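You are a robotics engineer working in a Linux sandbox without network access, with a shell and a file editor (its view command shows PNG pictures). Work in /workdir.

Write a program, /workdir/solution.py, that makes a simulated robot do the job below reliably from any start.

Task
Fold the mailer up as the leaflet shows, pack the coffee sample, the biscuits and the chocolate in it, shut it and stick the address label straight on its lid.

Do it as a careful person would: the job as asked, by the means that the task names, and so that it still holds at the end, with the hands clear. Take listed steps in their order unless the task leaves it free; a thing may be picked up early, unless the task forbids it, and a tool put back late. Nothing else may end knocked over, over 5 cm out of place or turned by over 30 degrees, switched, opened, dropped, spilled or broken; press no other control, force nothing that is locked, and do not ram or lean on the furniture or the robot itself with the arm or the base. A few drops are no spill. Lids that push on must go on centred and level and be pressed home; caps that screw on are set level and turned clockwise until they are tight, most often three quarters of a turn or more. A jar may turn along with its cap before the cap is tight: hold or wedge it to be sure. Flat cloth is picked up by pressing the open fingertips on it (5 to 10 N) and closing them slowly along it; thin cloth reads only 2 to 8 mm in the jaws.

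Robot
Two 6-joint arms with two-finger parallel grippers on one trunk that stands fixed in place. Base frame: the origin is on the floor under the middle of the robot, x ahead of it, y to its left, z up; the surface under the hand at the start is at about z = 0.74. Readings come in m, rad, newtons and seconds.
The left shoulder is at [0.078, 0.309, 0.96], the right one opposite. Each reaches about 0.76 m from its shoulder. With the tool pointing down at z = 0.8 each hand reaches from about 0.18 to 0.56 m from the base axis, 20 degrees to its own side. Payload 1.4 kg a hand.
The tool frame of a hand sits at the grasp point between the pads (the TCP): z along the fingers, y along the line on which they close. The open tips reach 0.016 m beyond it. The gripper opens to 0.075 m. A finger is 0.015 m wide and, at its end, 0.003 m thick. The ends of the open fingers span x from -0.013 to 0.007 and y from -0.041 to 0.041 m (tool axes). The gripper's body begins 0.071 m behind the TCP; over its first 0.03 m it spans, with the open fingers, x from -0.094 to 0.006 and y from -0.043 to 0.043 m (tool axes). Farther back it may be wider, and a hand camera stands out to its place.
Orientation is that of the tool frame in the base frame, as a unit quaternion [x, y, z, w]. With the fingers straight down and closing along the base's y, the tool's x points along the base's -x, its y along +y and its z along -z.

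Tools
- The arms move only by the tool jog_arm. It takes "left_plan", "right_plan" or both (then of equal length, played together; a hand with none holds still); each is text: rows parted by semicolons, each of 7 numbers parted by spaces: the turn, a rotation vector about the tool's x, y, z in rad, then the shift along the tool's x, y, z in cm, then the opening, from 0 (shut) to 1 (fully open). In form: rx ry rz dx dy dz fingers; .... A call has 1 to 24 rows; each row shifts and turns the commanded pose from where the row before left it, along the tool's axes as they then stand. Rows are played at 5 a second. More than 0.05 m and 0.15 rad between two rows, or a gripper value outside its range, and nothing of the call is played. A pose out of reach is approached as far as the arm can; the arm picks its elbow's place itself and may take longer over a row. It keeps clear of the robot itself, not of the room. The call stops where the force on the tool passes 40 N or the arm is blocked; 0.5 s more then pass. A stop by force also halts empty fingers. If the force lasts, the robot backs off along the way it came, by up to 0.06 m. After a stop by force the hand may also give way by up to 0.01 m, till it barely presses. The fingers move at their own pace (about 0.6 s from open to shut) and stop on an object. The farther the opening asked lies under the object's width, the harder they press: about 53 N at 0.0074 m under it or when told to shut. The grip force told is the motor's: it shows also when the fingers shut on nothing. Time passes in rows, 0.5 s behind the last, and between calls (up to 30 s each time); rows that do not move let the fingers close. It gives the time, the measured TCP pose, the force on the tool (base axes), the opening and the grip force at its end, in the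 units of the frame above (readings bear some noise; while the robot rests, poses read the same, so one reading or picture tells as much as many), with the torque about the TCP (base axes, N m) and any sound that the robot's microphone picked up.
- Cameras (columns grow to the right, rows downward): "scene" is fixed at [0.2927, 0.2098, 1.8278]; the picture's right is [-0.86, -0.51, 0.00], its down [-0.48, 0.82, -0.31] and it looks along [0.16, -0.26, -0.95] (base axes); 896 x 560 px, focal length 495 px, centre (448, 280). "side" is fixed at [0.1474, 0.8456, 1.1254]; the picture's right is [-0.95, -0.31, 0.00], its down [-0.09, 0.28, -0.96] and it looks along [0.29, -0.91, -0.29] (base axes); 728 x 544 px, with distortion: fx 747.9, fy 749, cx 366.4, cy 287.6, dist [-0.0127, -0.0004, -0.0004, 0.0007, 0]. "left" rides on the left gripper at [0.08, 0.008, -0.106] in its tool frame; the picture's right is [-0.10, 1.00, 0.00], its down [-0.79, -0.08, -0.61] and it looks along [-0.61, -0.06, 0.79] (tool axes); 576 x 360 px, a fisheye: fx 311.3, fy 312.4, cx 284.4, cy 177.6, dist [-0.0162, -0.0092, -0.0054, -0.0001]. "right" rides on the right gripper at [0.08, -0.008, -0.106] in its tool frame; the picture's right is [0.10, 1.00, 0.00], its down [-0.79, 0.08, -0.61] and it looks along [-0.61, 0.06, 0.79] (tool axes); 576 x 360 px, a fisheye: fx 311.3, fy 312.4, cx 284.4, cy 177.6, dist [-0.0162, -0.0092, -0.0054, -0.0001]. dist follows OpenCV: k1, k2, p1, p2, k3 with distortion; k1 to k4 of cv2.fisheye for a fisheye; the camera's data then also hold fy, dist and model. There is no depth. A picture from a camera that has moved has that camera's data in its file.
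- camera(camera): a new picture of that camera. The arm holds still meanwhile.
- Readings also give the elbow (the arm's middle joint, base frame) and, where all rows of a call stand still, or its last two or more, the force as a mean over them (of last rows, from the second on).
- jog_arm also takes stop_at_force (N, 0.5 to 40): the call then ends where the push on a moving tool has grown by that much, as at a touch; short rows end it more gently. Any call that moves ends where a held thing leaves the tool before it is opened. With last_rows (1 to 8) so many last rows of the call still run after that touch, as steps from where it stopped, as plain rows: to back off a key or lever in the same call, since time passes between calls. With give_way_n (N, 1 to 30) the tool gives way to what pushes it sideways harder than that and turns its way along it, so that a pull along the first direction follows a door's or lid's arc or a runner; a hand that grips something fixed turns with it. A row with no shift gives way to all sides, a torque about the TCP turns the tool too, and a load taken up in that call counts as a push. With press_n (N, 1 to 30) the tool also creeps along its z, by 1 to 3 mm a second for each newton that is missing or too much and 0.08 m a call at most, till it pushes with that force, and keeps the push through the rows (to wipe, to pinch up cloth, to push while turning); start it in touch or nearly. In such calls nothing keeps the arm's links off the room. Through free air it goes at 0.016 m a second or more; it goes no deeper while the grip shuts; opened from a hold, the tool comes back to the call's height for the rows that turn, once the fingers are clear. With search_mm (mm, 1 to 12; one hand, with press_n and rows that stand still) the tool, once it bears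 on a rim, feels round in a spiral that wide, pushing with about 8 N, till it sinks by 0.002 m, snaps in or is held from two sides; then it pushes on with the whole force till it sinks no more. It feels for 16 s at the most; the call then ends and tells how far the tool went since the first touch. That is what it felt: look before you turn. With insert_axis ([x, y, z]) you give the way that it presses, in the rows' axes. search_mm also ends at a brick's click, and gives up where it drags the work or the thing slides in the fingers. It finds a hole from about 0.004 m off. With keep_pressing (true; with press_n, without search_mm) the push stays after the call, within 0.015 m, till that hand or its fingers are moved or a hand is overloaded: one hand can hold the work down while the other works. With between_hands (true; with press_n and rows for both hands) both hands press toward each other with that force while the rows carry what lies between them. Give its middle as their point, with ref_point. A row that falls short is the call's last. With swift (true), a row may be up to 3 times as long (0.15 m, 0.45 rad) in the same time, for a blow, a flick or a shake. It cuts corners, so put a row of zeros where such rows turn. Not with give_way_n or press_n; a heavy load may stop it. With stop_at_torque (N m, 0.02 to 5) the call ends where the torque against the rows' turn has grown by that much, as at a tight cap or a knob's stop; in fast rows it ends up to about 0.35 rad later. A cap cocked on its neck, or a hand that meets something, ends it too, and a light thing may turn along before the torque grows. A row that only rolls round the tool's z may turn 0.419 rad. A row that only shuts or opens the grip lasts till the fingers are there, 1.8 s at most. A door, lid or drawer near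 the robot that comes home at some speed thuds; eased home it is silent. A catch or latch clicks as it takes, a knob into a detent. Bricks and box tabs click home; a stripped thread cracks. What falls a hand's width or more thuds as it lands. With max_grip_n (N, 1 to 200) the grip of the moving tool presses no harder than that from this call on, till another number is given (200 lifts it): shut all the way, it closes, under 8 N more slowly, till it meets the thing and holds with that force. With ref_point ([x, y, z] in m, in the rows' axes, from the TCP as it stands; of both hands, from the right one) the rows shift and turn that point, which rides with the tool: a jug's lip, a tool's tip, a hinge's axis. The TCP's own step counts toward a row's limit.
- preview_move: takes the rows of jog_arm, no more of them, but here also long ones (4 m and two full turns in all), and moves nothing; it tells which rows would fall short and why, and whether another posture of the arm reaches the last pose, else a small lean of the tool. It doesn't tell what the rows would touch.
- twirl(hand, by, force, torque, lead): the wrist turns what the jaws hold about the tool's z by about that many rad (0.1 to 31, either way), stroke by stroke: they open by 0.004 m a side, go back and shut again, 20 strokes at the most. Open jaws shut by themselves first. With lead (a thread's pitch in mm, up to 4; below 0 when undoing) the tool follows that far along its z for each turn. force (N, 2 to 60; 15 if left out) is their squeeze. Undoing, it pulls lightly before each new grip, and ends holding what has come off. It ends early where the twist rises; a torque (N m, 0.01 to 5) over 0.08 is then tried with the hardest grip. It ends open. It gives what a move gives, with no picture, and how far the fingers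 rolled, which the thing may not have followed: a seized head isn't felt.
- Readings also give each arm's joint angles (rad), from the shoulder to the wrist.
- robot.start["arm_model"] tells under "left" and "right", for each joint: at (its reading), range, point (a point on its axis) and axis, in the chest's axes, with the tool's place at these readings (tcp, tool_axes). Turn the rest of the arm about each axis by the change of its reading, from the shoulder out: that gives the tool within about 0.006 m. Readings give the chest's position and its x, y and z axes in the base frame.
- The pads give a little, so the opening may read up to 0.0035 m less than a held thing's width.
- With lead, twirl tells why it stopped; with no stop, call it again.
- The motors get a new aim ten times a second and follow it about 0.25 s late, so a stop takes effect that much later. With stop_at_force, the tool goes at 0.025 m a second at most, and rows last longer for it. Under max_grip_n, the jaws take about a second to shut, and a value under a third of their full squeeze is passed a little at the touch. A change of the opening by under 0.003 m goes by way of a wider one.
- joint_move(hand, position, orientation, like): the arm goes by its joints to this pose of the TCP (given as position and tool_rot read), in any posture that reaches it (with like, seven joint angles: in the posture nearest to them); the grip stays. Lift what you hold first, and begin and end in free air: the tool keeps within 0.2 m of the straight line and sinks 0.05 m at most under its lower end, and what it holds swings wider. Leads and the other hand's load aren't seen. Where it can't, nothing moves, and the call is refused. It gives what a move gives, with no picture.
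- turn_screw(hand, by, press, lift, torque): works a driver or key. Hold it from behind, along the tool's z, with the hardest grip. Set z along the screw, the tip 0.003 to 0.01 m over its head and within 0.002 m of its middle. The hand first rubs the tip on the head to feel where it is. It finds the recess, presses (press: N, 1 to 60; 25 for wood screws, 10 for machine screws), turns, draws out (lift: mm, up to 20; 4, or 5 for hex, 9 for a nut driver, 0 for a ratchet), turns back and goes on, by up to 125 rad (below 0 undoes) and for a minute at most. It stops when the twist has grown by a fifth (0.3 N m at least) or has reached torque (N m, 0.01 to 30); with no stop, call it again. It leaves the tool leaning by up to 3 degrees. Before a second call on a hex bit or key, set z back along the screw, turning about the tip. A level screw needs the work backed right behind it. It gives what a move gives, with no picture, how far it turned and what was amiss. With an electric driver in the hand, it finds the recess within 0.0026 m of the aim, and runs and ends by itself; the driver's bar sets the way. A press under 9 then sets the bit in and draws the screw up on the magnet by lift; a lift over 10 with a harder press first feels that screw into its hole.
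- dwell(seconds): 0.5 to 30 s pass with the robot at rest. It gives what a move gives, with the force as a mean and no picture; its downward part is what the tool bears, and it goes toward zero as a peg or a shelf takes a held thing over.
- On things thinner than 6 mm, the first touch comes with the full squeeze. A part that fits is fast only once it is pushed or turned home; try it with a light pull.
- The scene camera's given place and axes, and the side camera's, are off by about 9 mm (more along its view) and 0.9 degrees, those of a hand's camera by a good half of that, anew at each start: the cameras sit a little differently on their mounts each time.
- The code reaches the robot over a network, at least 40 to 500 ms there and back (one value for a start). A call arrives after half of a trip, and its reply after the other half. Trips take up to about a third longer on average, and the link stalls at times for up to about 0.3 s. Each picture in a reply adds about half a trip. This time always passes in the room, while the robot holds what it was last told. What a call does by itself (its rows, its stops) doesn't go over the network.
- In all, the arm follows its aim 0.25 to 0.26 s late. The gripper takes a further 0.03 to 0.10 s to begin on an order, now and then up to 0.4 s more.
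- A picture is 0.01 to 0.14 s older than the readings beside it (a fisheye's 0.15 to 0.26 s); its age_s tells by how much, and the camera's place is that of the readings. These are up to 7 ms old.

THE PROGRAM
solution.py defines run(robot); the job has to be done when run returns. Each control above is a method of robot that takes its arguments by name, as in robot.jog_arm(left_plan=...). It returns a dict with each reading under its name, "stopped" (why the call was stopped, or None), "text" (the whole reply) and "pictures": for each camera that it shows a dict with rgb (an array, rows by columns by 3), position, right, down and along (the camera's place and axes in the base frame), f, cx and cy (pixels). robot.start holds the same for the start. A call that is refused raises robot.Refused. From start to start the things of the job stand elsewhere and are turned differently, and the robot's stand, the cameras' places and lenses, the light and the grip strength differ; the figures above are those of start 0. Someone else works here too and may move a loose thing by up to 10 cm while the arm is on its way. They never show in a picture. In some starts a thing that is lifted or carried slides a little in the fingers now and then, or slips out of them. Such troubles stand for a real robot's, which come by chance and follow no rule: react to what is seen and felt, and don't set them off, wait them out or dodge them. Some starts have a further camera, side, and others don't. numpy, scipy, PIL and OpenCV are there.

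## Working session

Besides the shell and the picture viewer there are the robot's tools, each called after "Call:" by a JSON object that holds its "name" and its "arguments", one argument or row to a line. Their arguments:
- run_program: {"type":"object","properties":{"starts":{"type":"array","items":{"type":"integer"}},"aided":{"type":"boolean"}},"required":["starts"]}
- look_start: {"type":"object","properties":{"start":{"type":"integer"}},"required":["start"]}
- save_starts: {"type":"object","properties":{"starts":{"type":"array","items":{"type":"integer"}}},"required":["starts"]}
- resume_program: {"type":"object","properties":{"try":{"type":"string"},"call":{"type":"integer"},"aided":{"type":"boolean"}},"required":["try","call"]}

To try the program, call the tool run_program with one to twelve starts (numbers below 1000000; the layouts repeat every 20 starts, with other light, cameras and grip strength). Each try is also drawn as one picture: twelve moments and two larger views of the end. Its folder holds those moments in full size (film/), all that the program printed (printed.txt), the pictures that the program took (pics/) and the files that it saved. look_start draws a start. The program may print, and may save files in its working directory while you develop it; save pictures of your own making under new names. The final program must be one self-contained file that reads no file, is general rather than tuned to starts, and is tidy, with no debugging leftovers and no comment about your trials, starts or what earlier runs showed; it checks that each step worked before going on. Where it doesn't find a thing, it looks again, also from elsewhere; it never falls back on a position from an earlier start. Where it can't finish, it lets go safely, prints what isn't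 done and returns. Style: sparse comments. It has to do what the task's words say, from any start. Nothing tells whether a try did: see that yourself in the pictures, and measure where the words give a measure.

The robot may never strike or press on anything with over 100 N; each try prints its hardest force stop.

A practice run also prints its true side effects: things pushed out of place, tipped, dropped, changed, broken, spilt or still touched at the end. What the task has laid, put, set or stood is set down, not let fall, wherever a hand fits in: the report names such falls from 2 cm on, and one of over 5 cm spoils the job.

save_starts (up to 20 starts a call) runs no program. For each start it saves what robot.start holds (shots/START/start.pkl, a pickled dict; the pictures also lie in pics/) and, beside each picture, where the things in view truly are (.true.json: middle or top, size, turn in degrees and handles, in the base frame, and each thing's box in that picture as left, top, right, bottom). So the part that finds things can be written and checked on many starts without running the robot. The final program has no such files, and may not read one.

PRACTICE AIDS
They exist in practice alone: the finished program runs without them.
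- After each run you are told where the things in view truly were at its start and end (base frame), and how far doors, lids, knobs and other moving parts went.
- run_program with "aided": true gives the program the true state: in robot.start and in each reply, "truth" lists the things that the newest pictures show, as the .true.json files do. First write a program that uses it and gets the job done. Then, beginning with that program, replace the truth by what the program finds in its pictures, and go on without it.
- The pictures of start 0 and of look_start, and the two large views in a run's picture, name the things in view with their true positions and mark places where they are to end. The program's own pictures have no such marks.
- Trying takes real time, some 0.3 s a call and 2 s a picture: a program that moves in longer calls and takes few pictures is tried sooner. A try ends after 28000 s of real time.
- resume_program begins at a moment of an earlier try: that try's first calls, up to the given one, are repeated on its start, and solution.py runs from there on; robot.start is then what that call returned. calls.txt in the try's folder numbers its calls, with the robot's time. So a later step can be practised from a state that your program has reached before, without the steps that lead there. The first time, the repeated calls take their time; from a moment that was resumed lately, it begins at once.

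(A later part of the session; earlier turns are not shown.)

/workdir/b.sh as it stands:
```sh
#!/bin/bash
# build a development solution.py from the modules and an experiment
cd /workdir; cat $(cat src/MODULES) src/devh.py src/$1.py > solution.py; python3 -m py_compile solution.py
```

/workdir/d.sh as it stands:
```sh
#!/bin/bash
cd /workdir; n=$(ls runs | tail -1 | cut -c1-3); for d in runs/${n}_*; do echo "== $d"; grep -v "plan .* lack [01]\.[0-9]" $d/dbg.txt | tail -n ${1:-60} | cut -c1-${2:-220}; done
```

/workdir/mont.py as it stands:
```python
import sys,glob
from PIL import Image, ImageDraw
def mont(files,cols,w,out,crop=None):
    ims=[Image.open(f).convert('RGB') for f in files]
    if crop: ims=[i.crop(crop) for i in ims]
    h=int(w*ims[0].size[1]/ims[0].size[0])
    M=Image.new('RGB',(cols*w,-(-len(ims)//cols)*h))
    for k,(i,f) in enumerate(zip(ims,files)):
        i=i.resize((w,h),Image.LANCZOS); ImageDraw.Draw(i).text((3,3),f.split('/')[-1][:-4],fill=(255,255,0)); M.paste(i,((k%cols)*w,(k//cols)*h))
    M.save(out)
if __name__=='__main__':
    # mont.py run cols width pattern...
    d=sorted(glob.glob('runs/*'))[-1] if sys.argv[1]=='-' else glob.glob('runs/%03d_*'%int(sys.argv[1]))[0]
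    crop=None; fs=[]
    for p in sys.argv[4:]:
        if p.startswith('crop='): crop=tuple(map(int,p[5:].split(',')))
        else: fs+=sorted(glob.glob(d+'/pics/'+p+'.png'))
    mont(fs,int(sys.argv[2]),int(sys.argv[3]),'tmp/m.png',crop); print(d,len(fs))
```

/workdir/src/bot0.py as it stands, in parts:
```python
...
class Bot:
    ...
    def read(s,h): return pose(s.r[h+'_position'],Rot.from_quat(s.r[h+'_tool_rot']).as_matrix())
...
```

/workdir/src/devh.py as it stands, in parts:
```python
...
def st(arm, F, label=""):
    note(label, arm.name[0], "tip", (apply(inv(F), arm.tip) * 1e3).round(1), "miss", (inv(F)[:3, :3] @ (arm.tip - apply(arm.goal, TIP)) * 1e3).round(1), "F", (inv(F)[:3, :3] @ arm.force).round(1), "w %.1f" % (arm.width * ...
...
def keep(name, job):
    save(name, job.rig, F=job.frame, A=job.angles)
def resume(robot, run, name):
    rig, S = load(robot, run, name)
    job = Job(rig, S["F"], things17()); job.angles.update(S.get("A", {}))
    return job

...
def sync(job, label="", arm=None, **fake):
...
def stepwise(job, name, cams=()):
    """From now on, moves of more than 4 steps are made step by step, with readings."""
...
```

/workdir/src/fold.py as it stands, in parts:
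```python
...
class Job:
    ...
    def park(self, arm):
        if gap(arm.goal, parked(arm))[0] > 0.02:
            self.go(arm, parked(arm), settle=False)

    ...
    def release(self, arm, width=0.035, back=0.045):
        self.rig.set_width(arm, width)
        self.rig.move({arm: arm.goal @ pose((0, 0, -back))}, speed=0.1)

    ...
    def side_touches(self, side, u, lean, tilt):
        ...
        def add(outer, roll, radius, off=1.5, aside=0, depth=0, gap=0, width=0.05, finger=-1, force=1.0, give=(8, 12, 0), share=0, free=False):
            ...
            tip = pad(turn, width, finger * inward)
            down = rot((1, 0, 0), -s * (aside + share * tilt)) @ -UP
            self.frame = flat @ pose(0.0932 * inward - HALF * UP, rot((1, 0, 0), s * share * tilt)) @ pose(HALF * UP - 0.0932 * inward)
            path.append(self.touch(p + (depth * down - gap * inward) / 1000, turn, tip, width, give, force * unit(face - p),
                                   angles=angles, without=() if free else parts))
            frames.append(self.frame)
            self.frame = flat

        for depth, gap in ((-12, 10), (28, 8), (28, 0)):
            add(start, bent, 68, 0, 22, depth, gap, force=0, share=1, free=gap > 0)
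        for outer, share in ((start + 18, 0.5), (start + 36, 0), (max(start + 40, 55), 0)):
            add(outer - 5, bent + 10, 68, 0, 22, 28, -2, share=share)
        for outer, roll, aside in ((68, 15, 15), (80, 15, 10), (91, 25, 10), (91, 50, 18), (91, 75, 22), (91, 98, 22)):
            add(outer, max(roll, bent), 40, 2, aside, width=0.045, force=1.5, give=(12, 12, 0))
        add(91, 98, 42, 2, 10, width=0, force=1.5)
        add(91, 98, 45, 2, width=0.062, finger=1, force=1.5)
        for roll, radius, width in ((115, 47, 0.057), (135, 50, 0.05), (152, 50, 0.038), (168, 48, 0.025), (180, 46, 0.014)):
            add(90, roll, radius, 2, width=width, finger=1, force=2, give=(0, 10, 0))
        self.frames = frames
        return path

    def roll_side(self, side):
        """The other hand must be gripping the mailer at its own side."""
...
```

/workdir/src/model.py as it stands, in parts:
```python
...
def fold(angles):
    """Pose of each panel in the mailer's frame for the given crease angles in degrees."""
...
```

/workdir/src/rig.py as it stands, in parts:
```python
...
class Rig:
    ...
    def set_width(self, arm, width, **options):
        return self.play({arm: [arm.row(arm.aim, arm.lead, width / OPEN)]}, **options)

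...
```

```bash
cd /workdir; ./d.sh 60 220; ls runs/048_start17/pics | tail -50 | tr '\n' ' '; python3 mont.py - 3 600 '*_side'
```

```text
== runs/048_start17
[313] [[ 1.    -0.017  0.     0.338]
 [ 0.017  1.     0.    -0.028]
 [ 0.     0.     1.     0.741]
 [ 0.     0.     0.     1.   ]] {'floor': 0.0, 'front': 84.4, 'back': 86.0, 'lid': -0.3, 'tuck': 0.0, 'left front ear': 86.1, 'left back ear': 89.4, 'left outer': 0.3, 'left top': -0.0, 'left inner': -0.0, 'left wing': 0
[316] before [0.352, -0.029, 0.742] 0.000 0 {'left back ear': 89, 'left front ear': 86, 'back': 86, 'front': 84, 'right back ear': 92}
[316]  r tip [ -72.9 -369.8  232.6] miss [1.6 0.9 0.1] F [-1.7  1.1 -1.3] w 44.9
[316]  l tip [32.7 91.3 32.8] miss [0.5 1.6 0.3] F [ 0.3  0.1 15.2] w 2.1
[324] tilted [0.354, -0.026, 0.759] 2.000 11 {'left back ear': 88, 'left outer': 11, 'left front ear': 84, 'back': 86, 'front': 85, 'right back ear': 92}
[324]  r tip [ -72.7 -369.8  232.9] miss [1.7 0.9 0.4] F [-2.2  1.8 -0.9] w 44.9
[324]  l tip [31.8 98.9 31.8] miss [-0.5  2.2 -0.6] F [-1.8  3.2 10.9] w 1.9
[332] 0 [0.354, -0.026, 0.759] 2.000 11 {'left back ear': 88, 'left outer': 11, 'left front ear': 84, 'back': 86, 'front': 85}
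[332]  r tip [  -3.1 -222.8   93.1] miss [ 1.  -0.1 -0.3] F [ 3.8 -1.4  0.1] w 50.4
[332]  l tip [31.9 98.8 31.8] miss [-0.4  2.  -0.7] F [-1.4  3.2 10.4] w 1.9
[336] 1 [0.355, -0.026, 0.759] 2.000 11 {'left back ear': 88, 'left outer': 11, 'left front ear': 84, 'back': 86}
[336]  r tip [  -3.  -204.5   55.6] miss [ 1.1  1.2 -0.2] F [-0.7 -0.6  3.4] w 50.4
[336]  l tip [31.9 98.8 31.8] miss [-0.4  2.  -0.7] F [-1.4  3.  10.3] w 1.9
[340] 2 [0.355, -0.026, 0.759] 2.000 11 {'left back ear': 88, 'left outer': 11, 'left front ear': 84, 'back': 86}
[340]  r tip [  -3.2 -200.3   52.6] miss [ 0.9 -2.4 -1.5] F [-0.2 -2.3  2. ] w 50.3
[340]  l tip [31.9 98.7 31.7] miss [-0.4  1.9 -0.7] F [-2.2  4.4 11.2] w 1.9
[344] 3 [0.355, -0.027, 0.75] 3.000 5 {'left back ear': 88, 'right inner': 7, 'left front ear': 84, 'left outer': 6, 'right top': 8, 'right outer': 10, 'back': 86, 'right front ear': 83}
[344]  r tip [  -1.5 -192.8   64.5] miss [ 2.6 -3.8  1.3] F [-0.9 -2.8 -2.7] w 50.3
[344]  l tip [32.6 97.2 32.2] miss [ 0.3  4.  -0.5] F [-1.2  2.9 12.5] w 1.9
[348] 4 [0.355, -0.028, 0.741] 3.000 0 {'left back ear': 88, 'right inner': 11, 'left front ear': 84, 'right top': 12, 'right outer': 24, 'back': 86, 'right front ear': 83}
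[348]  r tip [  -0.5 -177.5   72.3] miss [ 3.6 -2.8  2.1] F [-1.3 -2.8 -2.3] w 49.9
[348]  l tip [32.7 93.7 32.4] miss [ 0.5  4.1 -0.1] F [-2.4  4.2 10.1] w 1.9
366_side.json 366_side.png 367_scene.json 367_scene.png 368_side.json 368_side.png 369_right.json 369_right.png 375_scene.json 375_scene.png 376_side.json 376_side.png 377_right.json 377_right.png 383_scene.json 383_scene.png 384_side.json 384_side.png 385_right.json 385_right.png 387_scene.json 387_scene.png 388_side.json 388_side.png 389_right.json 389_right.png 391_scene.json 391_scene.png 392_side.json 392_side.png 393_right.json 393_right.png 395_scene.json 395_scene.png 396_side.json 396_side.png 397_right.json 397_right.png 399_scene.json 399_scene.png 400_side.json 400_side.png 401_right.json 401_right.png runs/048_start17 8
```

View /workdir/tmp/m.png

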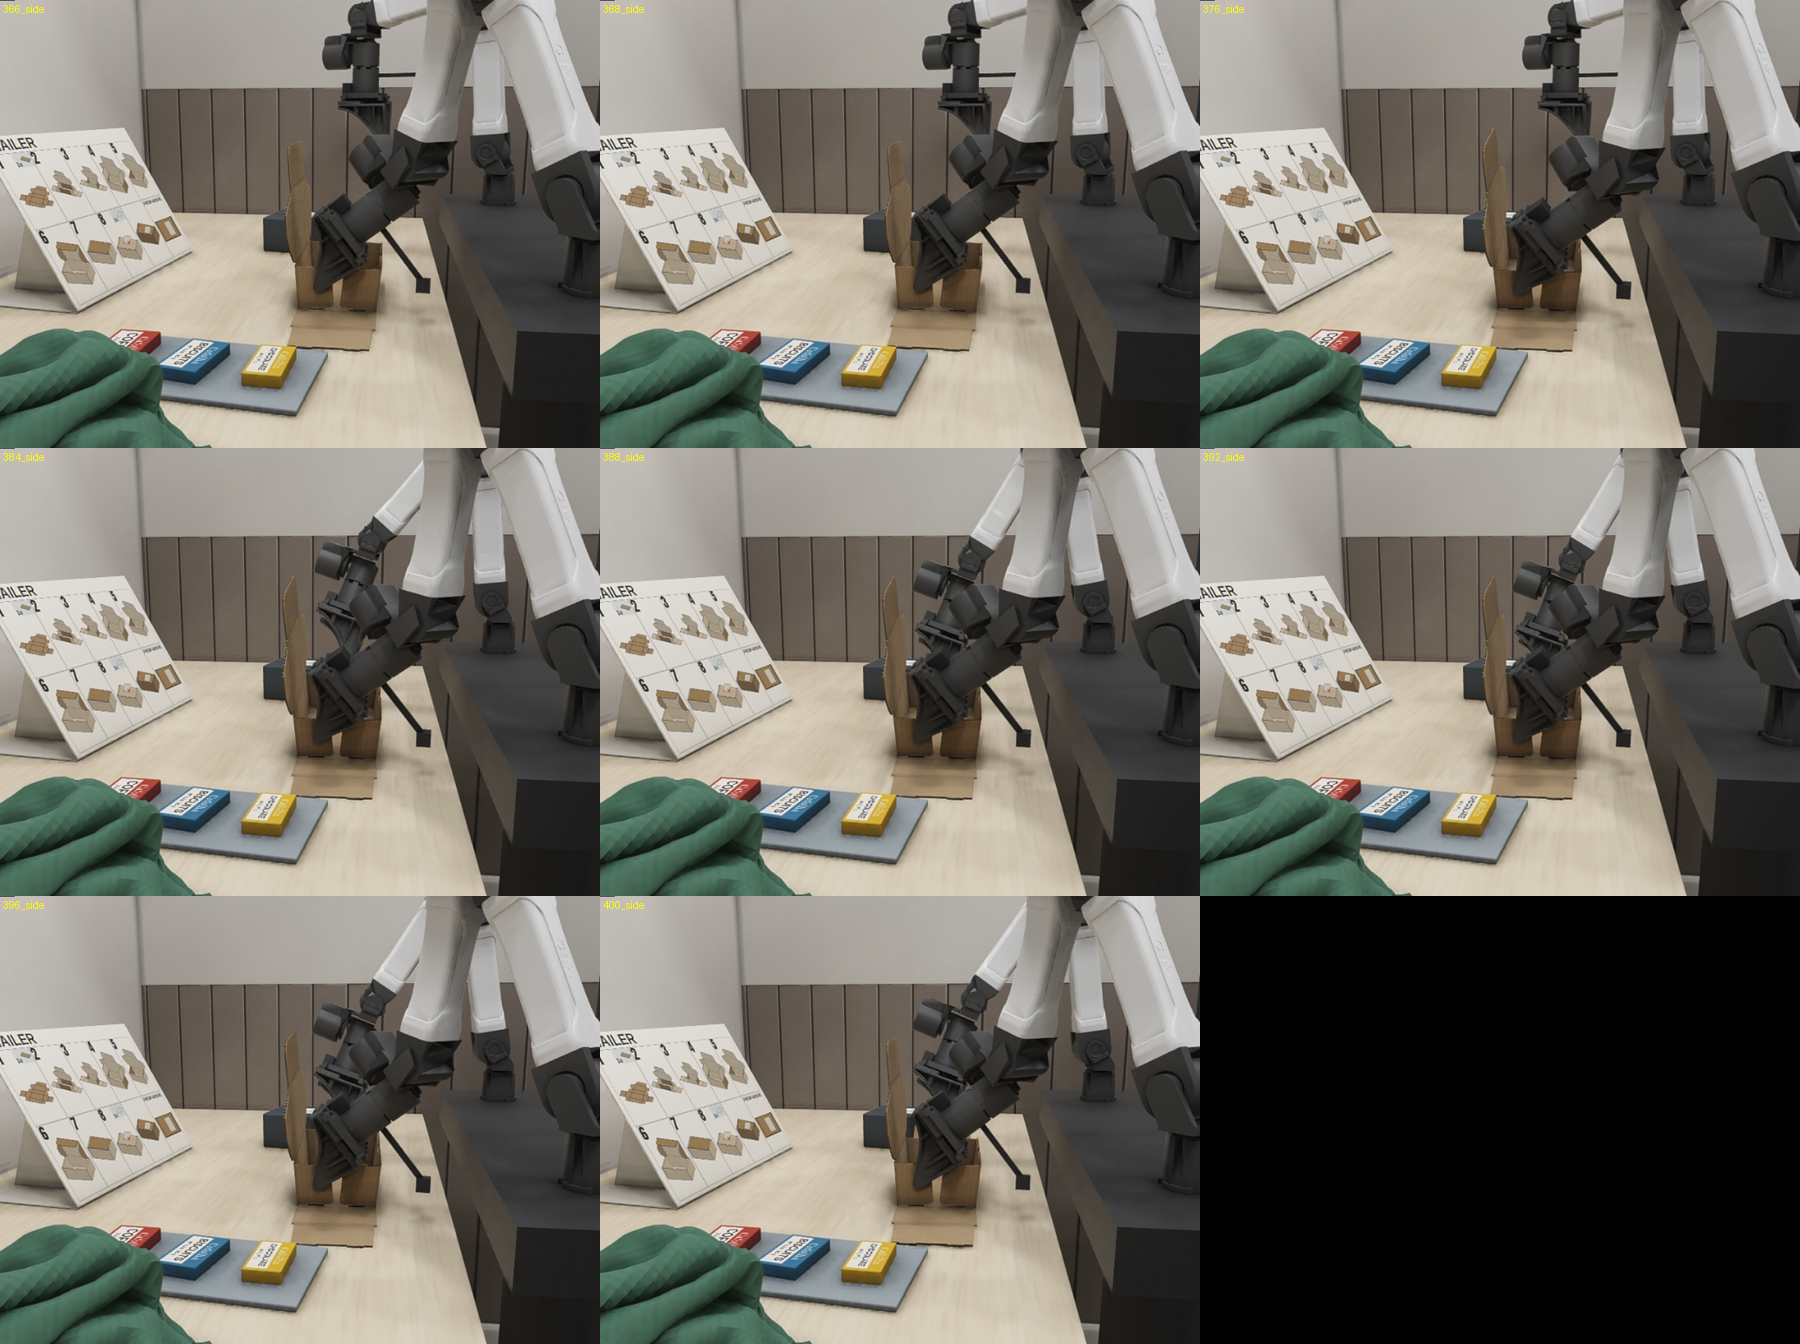

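```bash
cd /workdir; python3 mont.py - 3 600 '38[59]_right' '39*_right' '401_right' '391_scene'; sed -n 310,330p runs/047_start17/calls.txt | cut -c1-200; head -3 runs/047_start17/dbg.txt
```

```text
runs/048_start17 6
310 550.9 s jog_arm
311 551.2 s camera
312 551.6 s camera
313 552.0 s camera
314 554.8 s jog_arm
315 555.7 s jog_arm
316 556.8 s jog_arm
317 557.8 s jog_arm
318 558.8 s jog_arm
319 561.7 s jog_arm
320 562.7 s jog_arm
321 563.6 s jog_arm
322 564.6 s jog_arm
323 565.6 s jog_arm
324 567.6 s jog_arm
325 569.8 s jog_arm
326 571.6 s jog_arm
327 571.9 s camera
328 573.7 s jog_arm
329 573.9 s camera
330 575.4 s jog_arm
[313]   plan right lack 0.0  choice 0
[327] 0 [None, None, None, None] [0.363, -0.025, 0.741] -84.0 t0 r tip [   0.6 -136.9  107.4] miss [4.7 4.4 4.5] F [-0.9 -1.8 -3.1] w 50.0
[329] 1 [None, None, None, None] [0.363, -0.025, 0.741] -84.0 t0 r tip [ -1.1 -99.9 121.3] miss [3.  6.9 3. ] F [-2.  -2.2 -2. ] w 45.0
```

View /workdir/tmp/m.png

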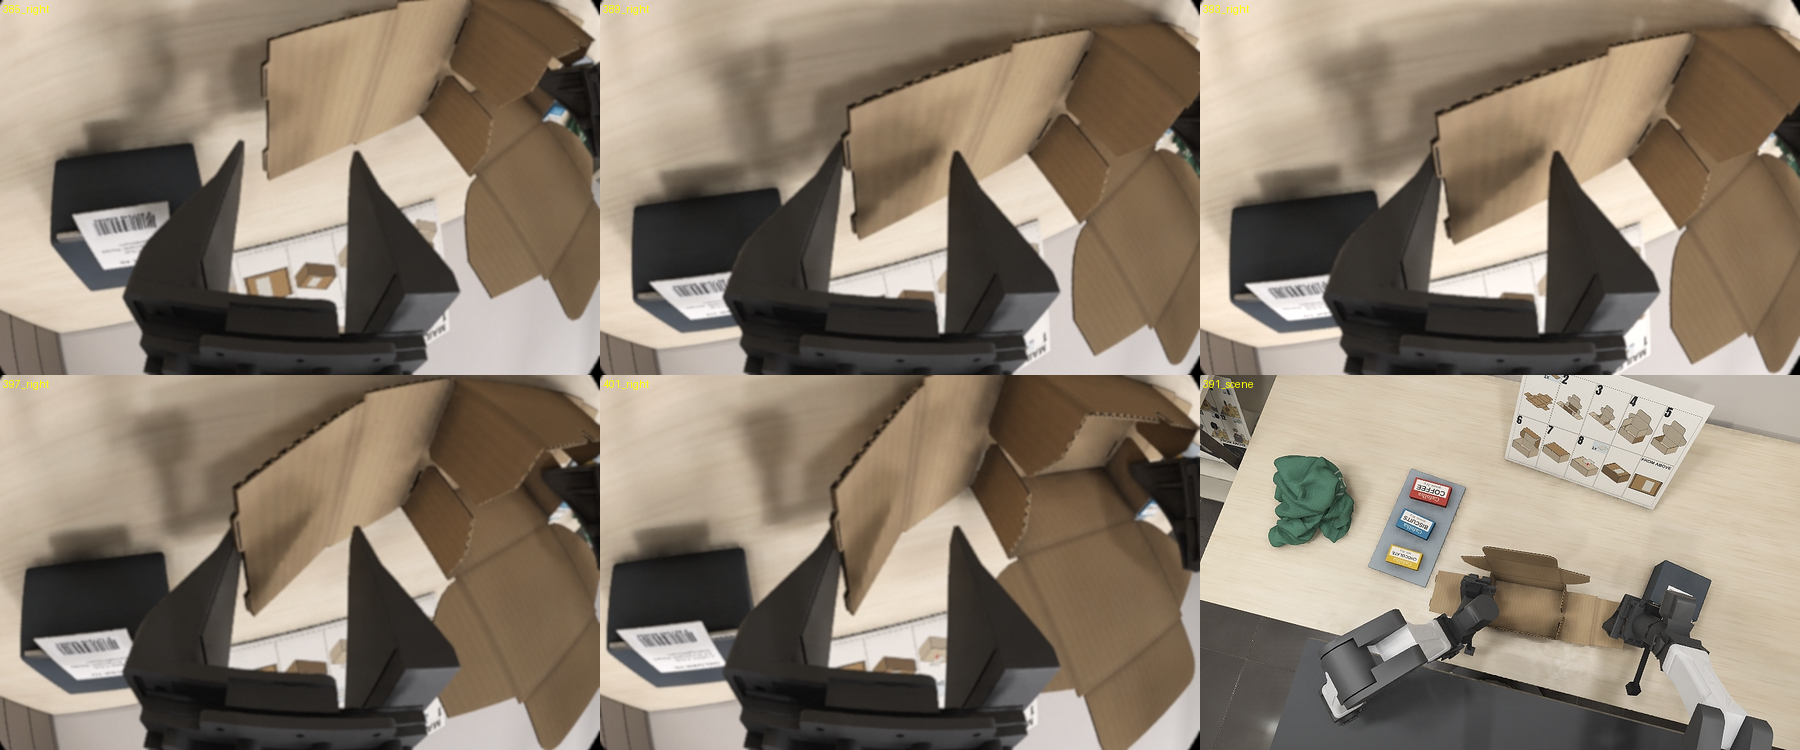

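```bash
cd /workdir; python3 - <<'EOF'
import re
s=open('src/fold.py').read()
s=s.replace("for depth, gap in ((-12, 10), (28, 8), (28, 0)):","for depth, gap in ((-12, 18), (28, 16), (28, 0)):")
s=s.replace("add(start, bent, 68, 0, 22, depth, gap, force=0, share=1, free=gap > 0)","add(start, bent, 68, 0, 22, depth, gap, 0.055, force=0, share=1, free=gap > 0)")
open('src/fold.py','w').write(s)
EOF
cat > src/x2.py <<'EOF'
def main(robot):
    job=resume(robot,'044_start17','held'); rig=job.rig
    L,R=rig.left,rig.right
    stepwise(job,['right outer','right top','right inner','front'],('scene',))
    job.roll_side('right')
    del rig.move
    rig.set_width(R,0); st(R,job.frame,'squeezed')
    sync(job,'rolled',R,right_outer=90,right_top=90,right_inner=90)
    job.release(R,0.04,0.07); job.release(L,0.03,0.06)
    job.park(R); job.park(L)
    sync(job,'end',R)
    if not FAKE: keep('right',job)
EOF
./b.sh x2; python3 fake.py
```

```text
  plan right lack 0.0  choice 0
squeezed r tip [ -4.1 -91.2  25.5] miss [ 0. -0.  0.] F [0. 0. 0.] w 0.0
robot time 30 s, cpu 3 s
```

Call:
{"name": "resume_program", "arguments": {
  "try": "044_start17",
  "call": 313,
  "aided": true
}}

```text
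start 17: the program ran to its end; ended at 616 s after 62 calls; force stops 1, the hardest at 42 N; side effects: none; picture: runs/049_start17/film.png
truly, at the start (base frame, m): mailer middle [0.341, -0.033, 0.741], turned -101.0 degrees; coffee sample middle [0.593, 0.288, 0.756], turned 88.0 degrees; mailer inside top [0.345, -0.034, 0.743], turned -101.0 degrees; biscuits middle [0.499, 0.302, 0.756], turned 79.0 degrees; chocolate middle [0.407, 0.305, 0.756], turned 87.0 degrees; address label middle [0.436, -0.362, 0.815], turned -101.0 degrees; mailer right outer wall middle [0.317, -0.16, 0.741], turned to -0.0 degrees (shut 90.0, open 0.0); mailer right wall top middle [0.309, -0.198, 0.741], turned to 0.0 degrees (shut 90.0, open 0.0); mailer right front ear middle [0.228, -0.13, 0.741], turned to -0.0 degrees (shut 90.0, open 0.0); mailer right back ear middle [0.41, -0.165, 0.741], turned to 0.0 degrees (shut 90.0, open 0.0); mailer front wall middle [0.249, -0.015, 0.741], turned to 0.0 degrees (shut 90.0, open 0.0); mailer back wall middle [0.434, -0.051, 0.741], turned to -0.0 degrees (shut 90.0, open 0.0); mailer right inner wall middle [0.302, -0.235, 0.741], turned to 0.0 degrees (shut 90.0, open 0.0); mailer right lid wing middle [0.504, -0.176, 0.741], turned to 0.0 degrees (shut 90.0, open 0.0); mailer left outer wall middle [0.366, 0.093, 0.741], turned to -0.0 degrees (shut 90.0, open 0.0); mailer lid middle [0.525, -0.069, 0.741], turned to -0.0 degrees (shut 90.0, open 0.0)
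truly, at the end (base frame, m): mailer middle [0.352, -0.023, 0.741], turned -89.0 degrees; coffee sample middle [0.593, 0.288, 0.756], turned 88.0 degrees; mailer inside top [0.356, -0.023, 0.743], turned -89.0 degrees; biscuits middle [0.499, 0.302, 0.756], turned 79.0 degrees; chocolate middle [0.407, 0.305, 0.756], turned 87.0 degrees; address label middle [0.436, -0.362, 0.815], turned -101.0 degrees; label feeder middle [0.476, -0.37, 0.777], turned -101.0 degrees; mailer right inner wall middle [0.354, -0.168, 0.822], turned to 2.5 degrees (shut 90.0, open 0.0); mailer right wall top middle [0.354, -0.175, 0.785], turned to 63.6 degrees (shut 90.0, open 0.0); mailer left inner wall middle [0.35, 0.183, 0.742], turned to -0.0 degrees (shut 90.0, open 0.0); gift goods board middle [0.499, 0.298, 0.744], turned 84.0 degrees; green t-shirt middle [0.503, 0.583, 0.784]; mailer right outer wall middle [0.353, -0.146, 0.761], turned to 33.8 degrees (shut 90.0, open 0.0); mailer right front ear middle [0.318, -0.115, 0.777], turned to 86.8 degrees (shut 90.0, open 0.0); mailer left wall top middle [0.35, 0.145, 0.742], turned to -0.0 degrees (shut 90.0, open 0.0); mailer right back ear middle [0.423, -0.111, 0.783], turned to 91.7 degrees (shut 90.0, open 0.0)
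truly, parts that move: mailer right outer wall turns from 90 (shut) to 0 (open) degrees: -0 at the start, -0 to 90.4 on the way, 33.8 at the end; mailer right wall top turns from 90 (shut) to 0 (open) degrees: 0 at the start, 0 to 113.2 on the way, 63.6 at the end; mailer right front ear turns from 90 (shut) to 0 (open) degrees: -0 at the start, -0 to 90.9 on the way, 86.8 at the end; mailer right back ear turns from 90 (shut) to 0 (open) degrees: 0 at the start, 0 to 91.8 on the way, 91.7 at the end; mailer front wall turns from 90 (shut) to 0 (open) degrees: 0 at the start, 0 to 86.1 on the way, 86.1 at the end; mailer back wall turns from 90 (shut) to 0 (open) degrees: -0 at the start, -0 to 86.1 on the way, 36.9 at the end; mailer right inner wall turns from 90 (shut) to 0 (open) degrees: 0 at the start, 0 to 13.7 on the way, 2.5 at the end; mailer right lid wing turns from 90 (shut) to 0 (open) degrees: 0 at the start, 0 to 0.2 on the way, 0.2 at the end
```

```bash
cd /workdir; ./d.sh 60 220; python3 mont.py - 4 450 '*_right'
```

```text
== runs/049_start17
[328] 0 [46.5, 9.1, 8.4, None] [0.355, -0.028, 0.741] -88.0 t0 r tip [  -2.1 -139.9  104.1] miss [2.  1.4 1.2] F [-1.4 -0.9 -2.8] w 50.1
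[331] 1 [69.0, 6.7, 5.9, None] [0.355, -0.028, 0.741] -88.0 t0 r tip [  -1.8 -103.5  119.5] miss [2.3 3.3 1.2] F [-4.7 -3.1 -0.5] w 44.9
[334] 2 [81.9, 6.4, 5.6, None] [0.355, -0.028, 0.741] -88.0 t0 r tip [ -1.7 -78.7 122.2] miss [2.3 3.6 0.9] F [-3.2 -3.5 -1. ] w 44.9
[337] 3 [90.4, 12.4, 10.5, None] [0.355, -0.028, 0.741] -88.0 t0 r tip [ -0.8 -53.2 118.5] miss [ 3.2 -0.7 -0.5] F [-2.6 -4.6  1. ] w 44.9
[340] 4 [None, 32.0, 13.7, None] [0.355, -0.028, 0.741] -88.0 t0 r tip [ -1.1 -40.8 111.8] miss [ 2.9 -3.1  0.4] F [3.  0.7 2. ] w 44.9
[343] 5 [90.4, 59.8, 12.7, 84.5] [0.355, -0.028, 0.741] -88.0 t0 r tip [ -1.9 -30.2  97.3] miss [ 2.2 -1.6  0.3] F [4.  0.4 2.2] w 45.1
[346] 6 [90.4, 86.1, 11.0, 84.5] [0.355, -0.028, 0.741] -88.0 t0 r tip [ -2.3 -28.   79.4] miss [ 1.8 -1.9 -0.7] F [ 1.7 -1.5  4.4] w 45.1
[349] 7 [85.2, 90.9, 8.8, 84.5] [0.355, -0.028, 0.741] -88.0 t0 r tip [ -3.  -42.8  71.1] miss [ 1.1  2.1 -0.3] F [-4.3 -4.4  1.7] w 0.1
[352] 8 [57.7, 95.1, 10.6, None] [0.355, -0.029, 0.741] -87.0 t0 r tip [  3.5 -64.2  76.2] miss [7.6 8.7 5.3] F [-1.9 -2.2  2.8] w 61.8
[355] 9 [56.5, 98.1, 10.2, None] [0.355, -0.029, 0.741] -87.0 t0 r tip [  3.6 -70.2  72.3] miss [ 7.7  2.2 15.1] F [-3.1  1.9 14.4] w 57.0
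[358] 10 [55.8, 99.8, 8.8, None] [0.355, -0.029, 0.741] -87.0 t0 r tip [  3.7 -74.   70. ] miss [ 7.8  0.9 29.8] F [-6.8  1.9 26.5] w 49.6
[361] 11 [54.9, 101.7, 7.5, None] [0.355, -0.029, 0.741] -87.0 t0 r tip [  2.6 -81.8  65.3] miss [ 6.7 -1.7 35.3] F [-10.5   0.5  33.5] w 38.2
[362] STOPPED stopped in row 1 (right hand): the force on the tool passed its limit at 42 N (the readings are from after the stop); the commanded pose is now the measured one
[363] squeezed r tip [   3.9 -112.4   69.7] miss [ -0.7 -22.8   0.2] F [ 0.3 -4.5  4.2] w 4.7
[366] rolled [0.358, -0.022, 0.742] 2.000 0 Lbackear=90 Lfrontear=88 Rbackear=92 Rfrontear=87 Rinner=3 Router=9 Rtop=113
[375] end [0.352, -0.023, 0.741] 1.000 0 Rbackear=92 Rfrontear=87 Rinner=2 Router=34 Rtop=64
[375] CHECKPOINT right
runs/049_start17 14
```

View /workdir/tmp/m.png

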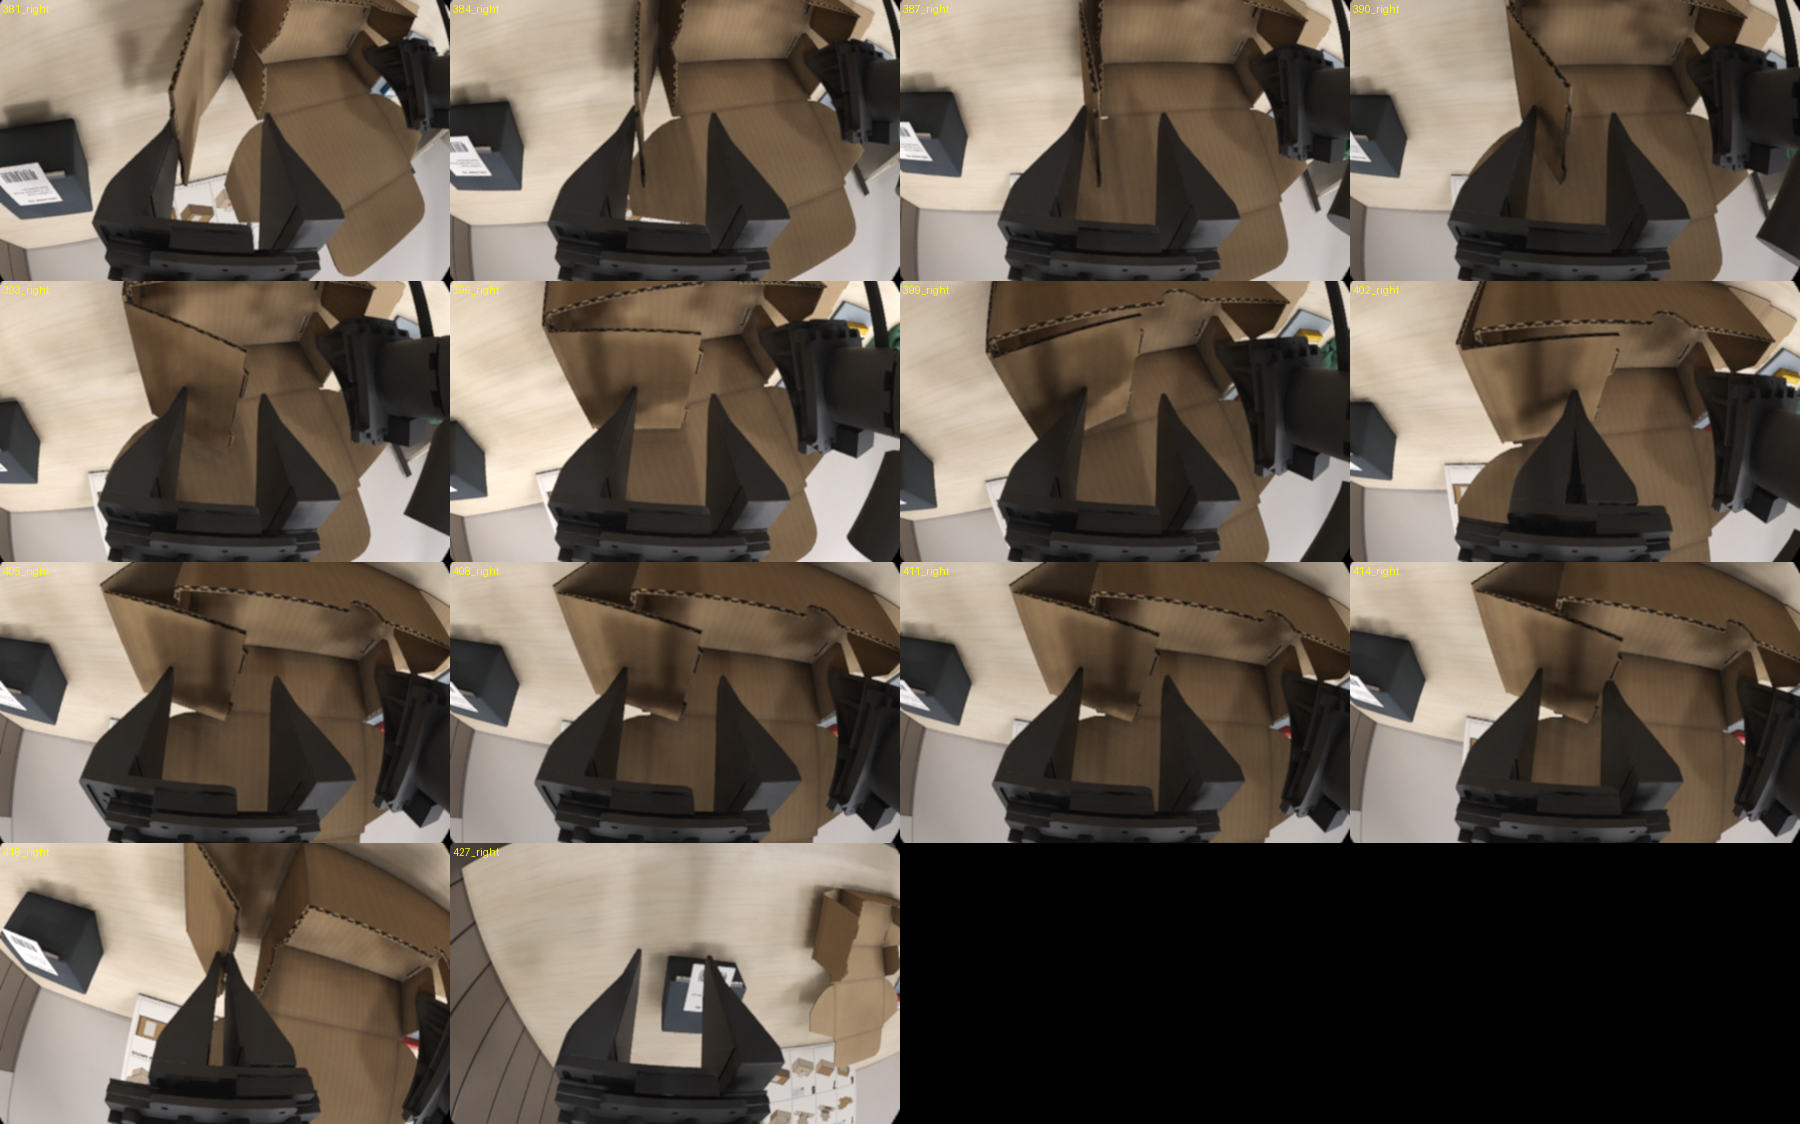

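```bash
cd /workdir; python3 - <<'EOF'
s=open('src/fold.py').read()
a=s.index("        for outer, roll, aside in ((68, 15, 15)")
b=s.index("        self.frames = frames")
s=s[:a]+'''        for outer, roll, aside in ((68, 15, 15), (80, 15, 10), (91, 25, 10), (91, 55, 18), (80, 40, 12), (58, 30, 12)):
            add(outer, max(roll, bent), 40, 2, aside, width=0.045, force=1.5 * (roll != 40) * (roll != 30), give=(12, 12, 0))
        add(48, 28, 85, 8, 12, width=0.045, force=0, give=(12, 12, 0))
        add(48, 28, 85, 22, 12, width=0.07, finger=1, force=0, give=(12, 12, 0))
        add(48, 28, 45, 20, 15, width=0.07, finger=1, force=0, give=(12, 12, 0), free=True)
        for outer, roll, off in ((55, 30, 4.5), (75, 35, 4.5), (91, 45, 4), (91, 65, 3), (91, 85, 2), (91, 100, 2)):
            add(outer, roll, 45, off, 15, width=0.07, finger=1, force=1.5, give=(6, 12, 0))
        for roll, radius, width, aside in ((115, 47, 0.06, 10), (135, 50, 0.05, 5), (152, 50, 0.038, 0), (168, 48, 0.025, 0), (180, 46, 0.014, 0)):
            add(90, roll, radius, 2, aside, width=width, finger=1, force=2, give=(0, 10, 0))
'''+s[b:]
open('src/fold.py','w').write(s)
EOF
./b.sh x2; python3 fake.py
```

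```text
  plan right lack 0.0  choice 0
squeezed r tip [ -4.1 -91.2  25.5] miss [0. 0. 0.] F [0. 0. 0.] w 0.0
robot time 36 s, cpu 3 s
```

Call:
{"name": "resume_program", "arguments": {
  "try": "044_start17",
  "call": 313,
  "aided": true
}}

```text
start 17: the program ran to its end; ended at 638 s after 88 calls; force stops 0; side effects: none; picture: runs/050_start17/film.png
truly, at the start (base frame, m): mailer middle [0.341, -0.033, 0.741], turned -101.0 degrees; coffee sample middle [0.593, 0.288, 0.756], turned 88.0 degrees; mailer inside top [0.345, -0.034, 0.743], turned -101.0 degrees; biscuits middle [0.499, 0.302, 0.756], turned 79.0 degrees; chocolate middle [0.407, 0.305, 0.756], turned 87.0 degrees; address label middle [0.436, -0.362, 0.815], turned -101.0 degrees; mailer right outer wall middle [0.317, -0.16, 0.741], turned to -0.0 degrees (shut 90.0, open 0.0); mailer right wall top middle [0.309, -0.198, 0.741], turned to 0.0 degrees (shut 90.0, open 0.0); mailer right front ear middle [0.228, -0.13, 0.741], turned to -0.0 degrees (shut 90.0, open 0.0); mailer right back ear middle [0.41, -0.165, 0.741], turned to 0.0 degrees (shut 90.0, open 0.0); mailer front wall middle [0.249, -0.015, 0.741], turned to 0.0 degrees (shut 90.0, open 0.0); mailer back wall middle [0.434, -0.051, 0.741], turned to -0.0 degrees (shut 90.0, open 0.0); mailer right inner wall middle [0.302, -0.235, 0.741], turned to 0.0 degrees (shut 90.0, open 0.0); mailer right lid wing middle [0.504, -0.176, 0.741], turned to 0.0 degrees (shut 90.0, open 0.0); mailer left outer wall middle [0.366, 0.093, 0.741], turned to -0.0 degrees (shut 90.0, open 0.0); mailer lid middle [0.525, -0.069, 0.741], turned to -0.0 degrees (shut 90.0, open 0.0)
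truly, at the end (base frame, m): mailer middle [0.351, -0.029, 0.742], turned -88.0 degrees; coffee sample middle [0.593, 0.288, 0.756], turned 88.0 degrees; mailer inside top [0.355, -0.029, 0.743], turned -88.0 degrees; biscuits middle [0.499, 0.302, 0.756], turned 79.0 degrees; chocolate middle [0.407, 0.305, 0.756], turned 87.0 degrees; address label middle [0.436, -0.362, 0.815], turned -101.0 degrees; label feeder middle [0.476, -0.37, 0.777], turned -101.0 degrees; mailer right wall top middle [0.356, -0.167, 0.799], turned to 51.4 degrees (shut 90.0, open 0.0); mailer right inner wall middle [0.355, -0.133, 0.815], turned to 58.4 degrees (shut 90.0, open 0.0); mailer left inner wall middle [0.343, 0.177, 0.743], turned to -0.0 degrees (shut 90.0, open 0.0); gift goods board middle [0.499, 0.298, 0.744], turned 84.0 degrees; green t-shirt middle [0.503, 0.583, 0.784]; mailer right outer wall middle [0.355, -0.145, 0.769], turned to 50.1 degrees (shut 90.0, open 0.0); mailer right front ear middle [0.318, -0.122, 0.778], turned to 86.4 degrees (shut 90.0, open 0.0); mailer left wall top middle [0.345, 0.139, 0.742], turned to -0.0 degrees (shut 90.0, open 0.0); mailer right back ear middle [0.424, -0.116, 0.783], turned to 89.3 degrees (shut 90.0, open 0.0)
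truly, parts that move: mailer right outer wall turns from 90 (shut) to 0 (open) degrees: -0 at the start, -0 to 90.4 on the way, 50.1 at the end; mailer right wall top turns from 90 (shut) to 0 (open) degrees: 0 at the start, 0 to 93.3 on the way, 51.4 at the end; mailer right front ear turns from 90 (shut) to 0 (open) degrees: -0 at the start, -0 to 90.8 on the way, 86.4 at the end; mailer right back ear turns from 90 (shut) to 0 (open) degrees: 0 at the start, 0 to 91.8 on the way, 89.3 at the end; mailer front wall turns from 90 (shut) to 0 (open) degrees: 0 at the start, 0 to 85.9 on the way, 83.5 at the end; mailer back wall turns from 90 (shut) to 0 (open) degrees: -0 at the start, -0 to 86.1 on the way, 38.3 at the end; mailer right inner wall turns from 90 (shut) to 0 (open) degrees: 0 at the start, 0 to 111 on the way, 58.4 at the end; mailer right lid wing turns from 90 (shut) to 0 (open) degrees: 0 at the start, 0 to 0.2 on the way, 0.2 at the end
```

```bash
cd /workdir; ./d.sh 60 220; python3 mont.py - 5 360 '*_right'
```

```text
== runs/050_start17
[328] 0 [46.5, 9.3, 8.6, None] [0.355, -0.028, 0.742] -88.0 t0 r tip [  -1.6 -140.1  104.4] miss [2.5 1.1 1.5] F [ 1.8 -0.6 -4.4] w 50.0
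[331] 1 [69.2, 6.5, 5.7, None] [0.355, -0.028, 0.741] -88.0 t0 r tip [  -1.3 -103.6  119.6] miss [2.8 3.2 1.3] F [-4.1 -2.7 -2.7] w 45.3
[334] 2 [82.2, 6.3, 5.6, None] [0.355, -0.028, 0.741] -88.0 t0 r tip [ -1.2 -78.6 122.4] miss [2.9 3.7 1.1] F [-4.2 -3.2 -0.5] w 45.3
[337] 3 [None, 12.3, 10.4, None] [0.355, -0.028, 0.741] -88.0 t0 r tip [ -1.  -53.8 118.8] miss [ 3.1 -1.3 -0.2] F [-4.6 -5.4 -0.7] w 45.3
[340] 4 [90.4, 38.7, 13.9, None] [0.355, -0.028, 0.741] -88.0 t0 r tip [ -0.9 -38.3 107.1] miss [ 3.1 -3.  -1.4] F [0.  1.  4.2] w 45.2
[343] 5 [None, 22.0, 3.5, None] [0.355, -0.028, 0.741] -88.0 t0 r tip [ -0.7 -65.3 117.8] miss [ 3.4 -1.2  0.2] F [ 1.2  1.1 -1.5] w 45.2
[346] 6 [61.0, 18.9, 2.1, None] [0.355, -0.028, 0.741] -88.0 t0 r tip [  -2.1 -113.1  113.3] miss [2.  1.3 1.4] F [ 2.2  0.3 -1. ] w 45.2
[349] 7 [None, 17.3, 1.4, 84.6] [0.355, -0.028, 0.741] -88.0 t0 r tip [  -2.4 -149.7  145.8] miss [1.7 0.8 1.3] F [-0.9  0.9 -2.6] w 45.2
[352] 8 [None, 17.3, 1.4, 84.6] [0.355, -0.028, 0.741] -88.0 t0 r tip [  -1.9 -219.2  128.9] miss [ 2.1  1.1 -0.3] F [-0.4  1.6  2. ] w 70.1
[355] 9 [None, 17.3, 1.4, 84.6] [0.355, -0.028, 0.741] -88.0 t0 r tip [  -3.3 -206.1   88.6] miss [ 0.8  2.1 -0.5] F [-2.1  0.3  1.3] w 70.1
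[358] 10 [60.7, 18.2, 1.6, None] [0.355, -0.028, 0.741] -88.0 t0 r tip [  -1.4 -173.4  103.7] miss [2.7 5.3 3.2] F [-2.1 -1.2 -2.2] w 70.1
[361] 11 [80.5, 20.2, 2.2, None] [0.355, -0.028, 0.741] -88.0 t0 r tip [  -1.8 -129.5  111.4] miss [2.3 4.5 0.6] F [-3.7 -2.4 -0.2] w 70.1
[364] 12 [90.4, 33.1, 8.2, None] [0.355, -0.028, 0.741] -88.0 t0 r tip [ -2.5 -96.7 101.2] miss [ 1.5 -3.2 -1.7] F [-3.  -3.2  0. ] w 70.0
[367] 13 [90.4, 50.7, 12.0, None] [0.355, -0.028, 0.741] -88.0 t0 r tip [ -2.9 -85.1  87.4] miss [ 1.2 -3.  -1.8] F [ 1.  -2.7  4.4] w 70.0
[370] 14 [90.4, 73.3, 11.9, None] [0.355, -0.028, 0.741] -88.0 t0 r tip [ -3.1 -79.9  71.1] miss [ 1.  -3.6 -1.6] F [4.6 0.4 1.1] w 70.0
[373] 15 [90.4, 90.6, 10.9, None] [0.355, -0.028, 0.741] -88.0 t0 r tip [ -3.1 -80.   57.4] miss [ 1.  -4.1 -2.9] F [ 1.  -2.1  5.5] w 70.1
[376] 16 [88.8, 93.1, 22.2, 84.6] [0.355, -0.028, 0.741] -88.0 t0 r tip [ -2.3 -76.8  51.3] miss [ 1.8 -3.3 -0.7] F [-2.2 -2.8  2. ] w 60.1
[379] 17 [88.3, 93.3, 39.4, 84.6] [0.355, -0.028, 0.741] -88.0 t0 r tip [ -1.3 -75.3  39.3] miss [ 2.7 -0.4  1.2] F [-2.1 -1.8  3.7] w 50.1
[382] 18 [88.8, 93.1, 56.5, 84.6] [0.355, -0.028, 0.741] -88.0 t0 r tip [ -0.7 -80.1  31.8] miss [3.4 0.1 1.8] F [-2.4 -2.9  1.5] w 38.3
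[385] 19 [89.2, 93.0, 70.6, 84.6] [0.355, -0.029, 0.741] -88.0 t0 r tip [ -0.1 -86.   26.5] miss [4.  0.8 0.8] F [0.5 3.6 3.1] w 25.5
[388] 20 [89.3, 76.4, 94.6, None] [0.355, -0.029, 0.741] -88.0 t0 r tip [  0.4 -88.8  27.9] miss [4.5 2.4 2.3] F [ 1.6  3.1 -0.2] w 16.3
[389] squeezed r tip [  0.2 -91.9  27.8] miss [ 4.3 -0.7  2.2] F [1.7 2.1 0. ] w 8.9
[392] rolled [0.355, -0.029, 0.741] 2.000 0 Lbackear=88 Lfrontear=85 Rbackear=90 Rfrontear=90 Rinner=111 Router=90 Rtop=69
[401] end [0.351, -0.029, 0.742] 2.000 0 Rbackear=89 Rfrontear=86 Rinner=58 Router=50 Rtop=51
[401] CHECKPOINT right
runs/050_start17 23
```

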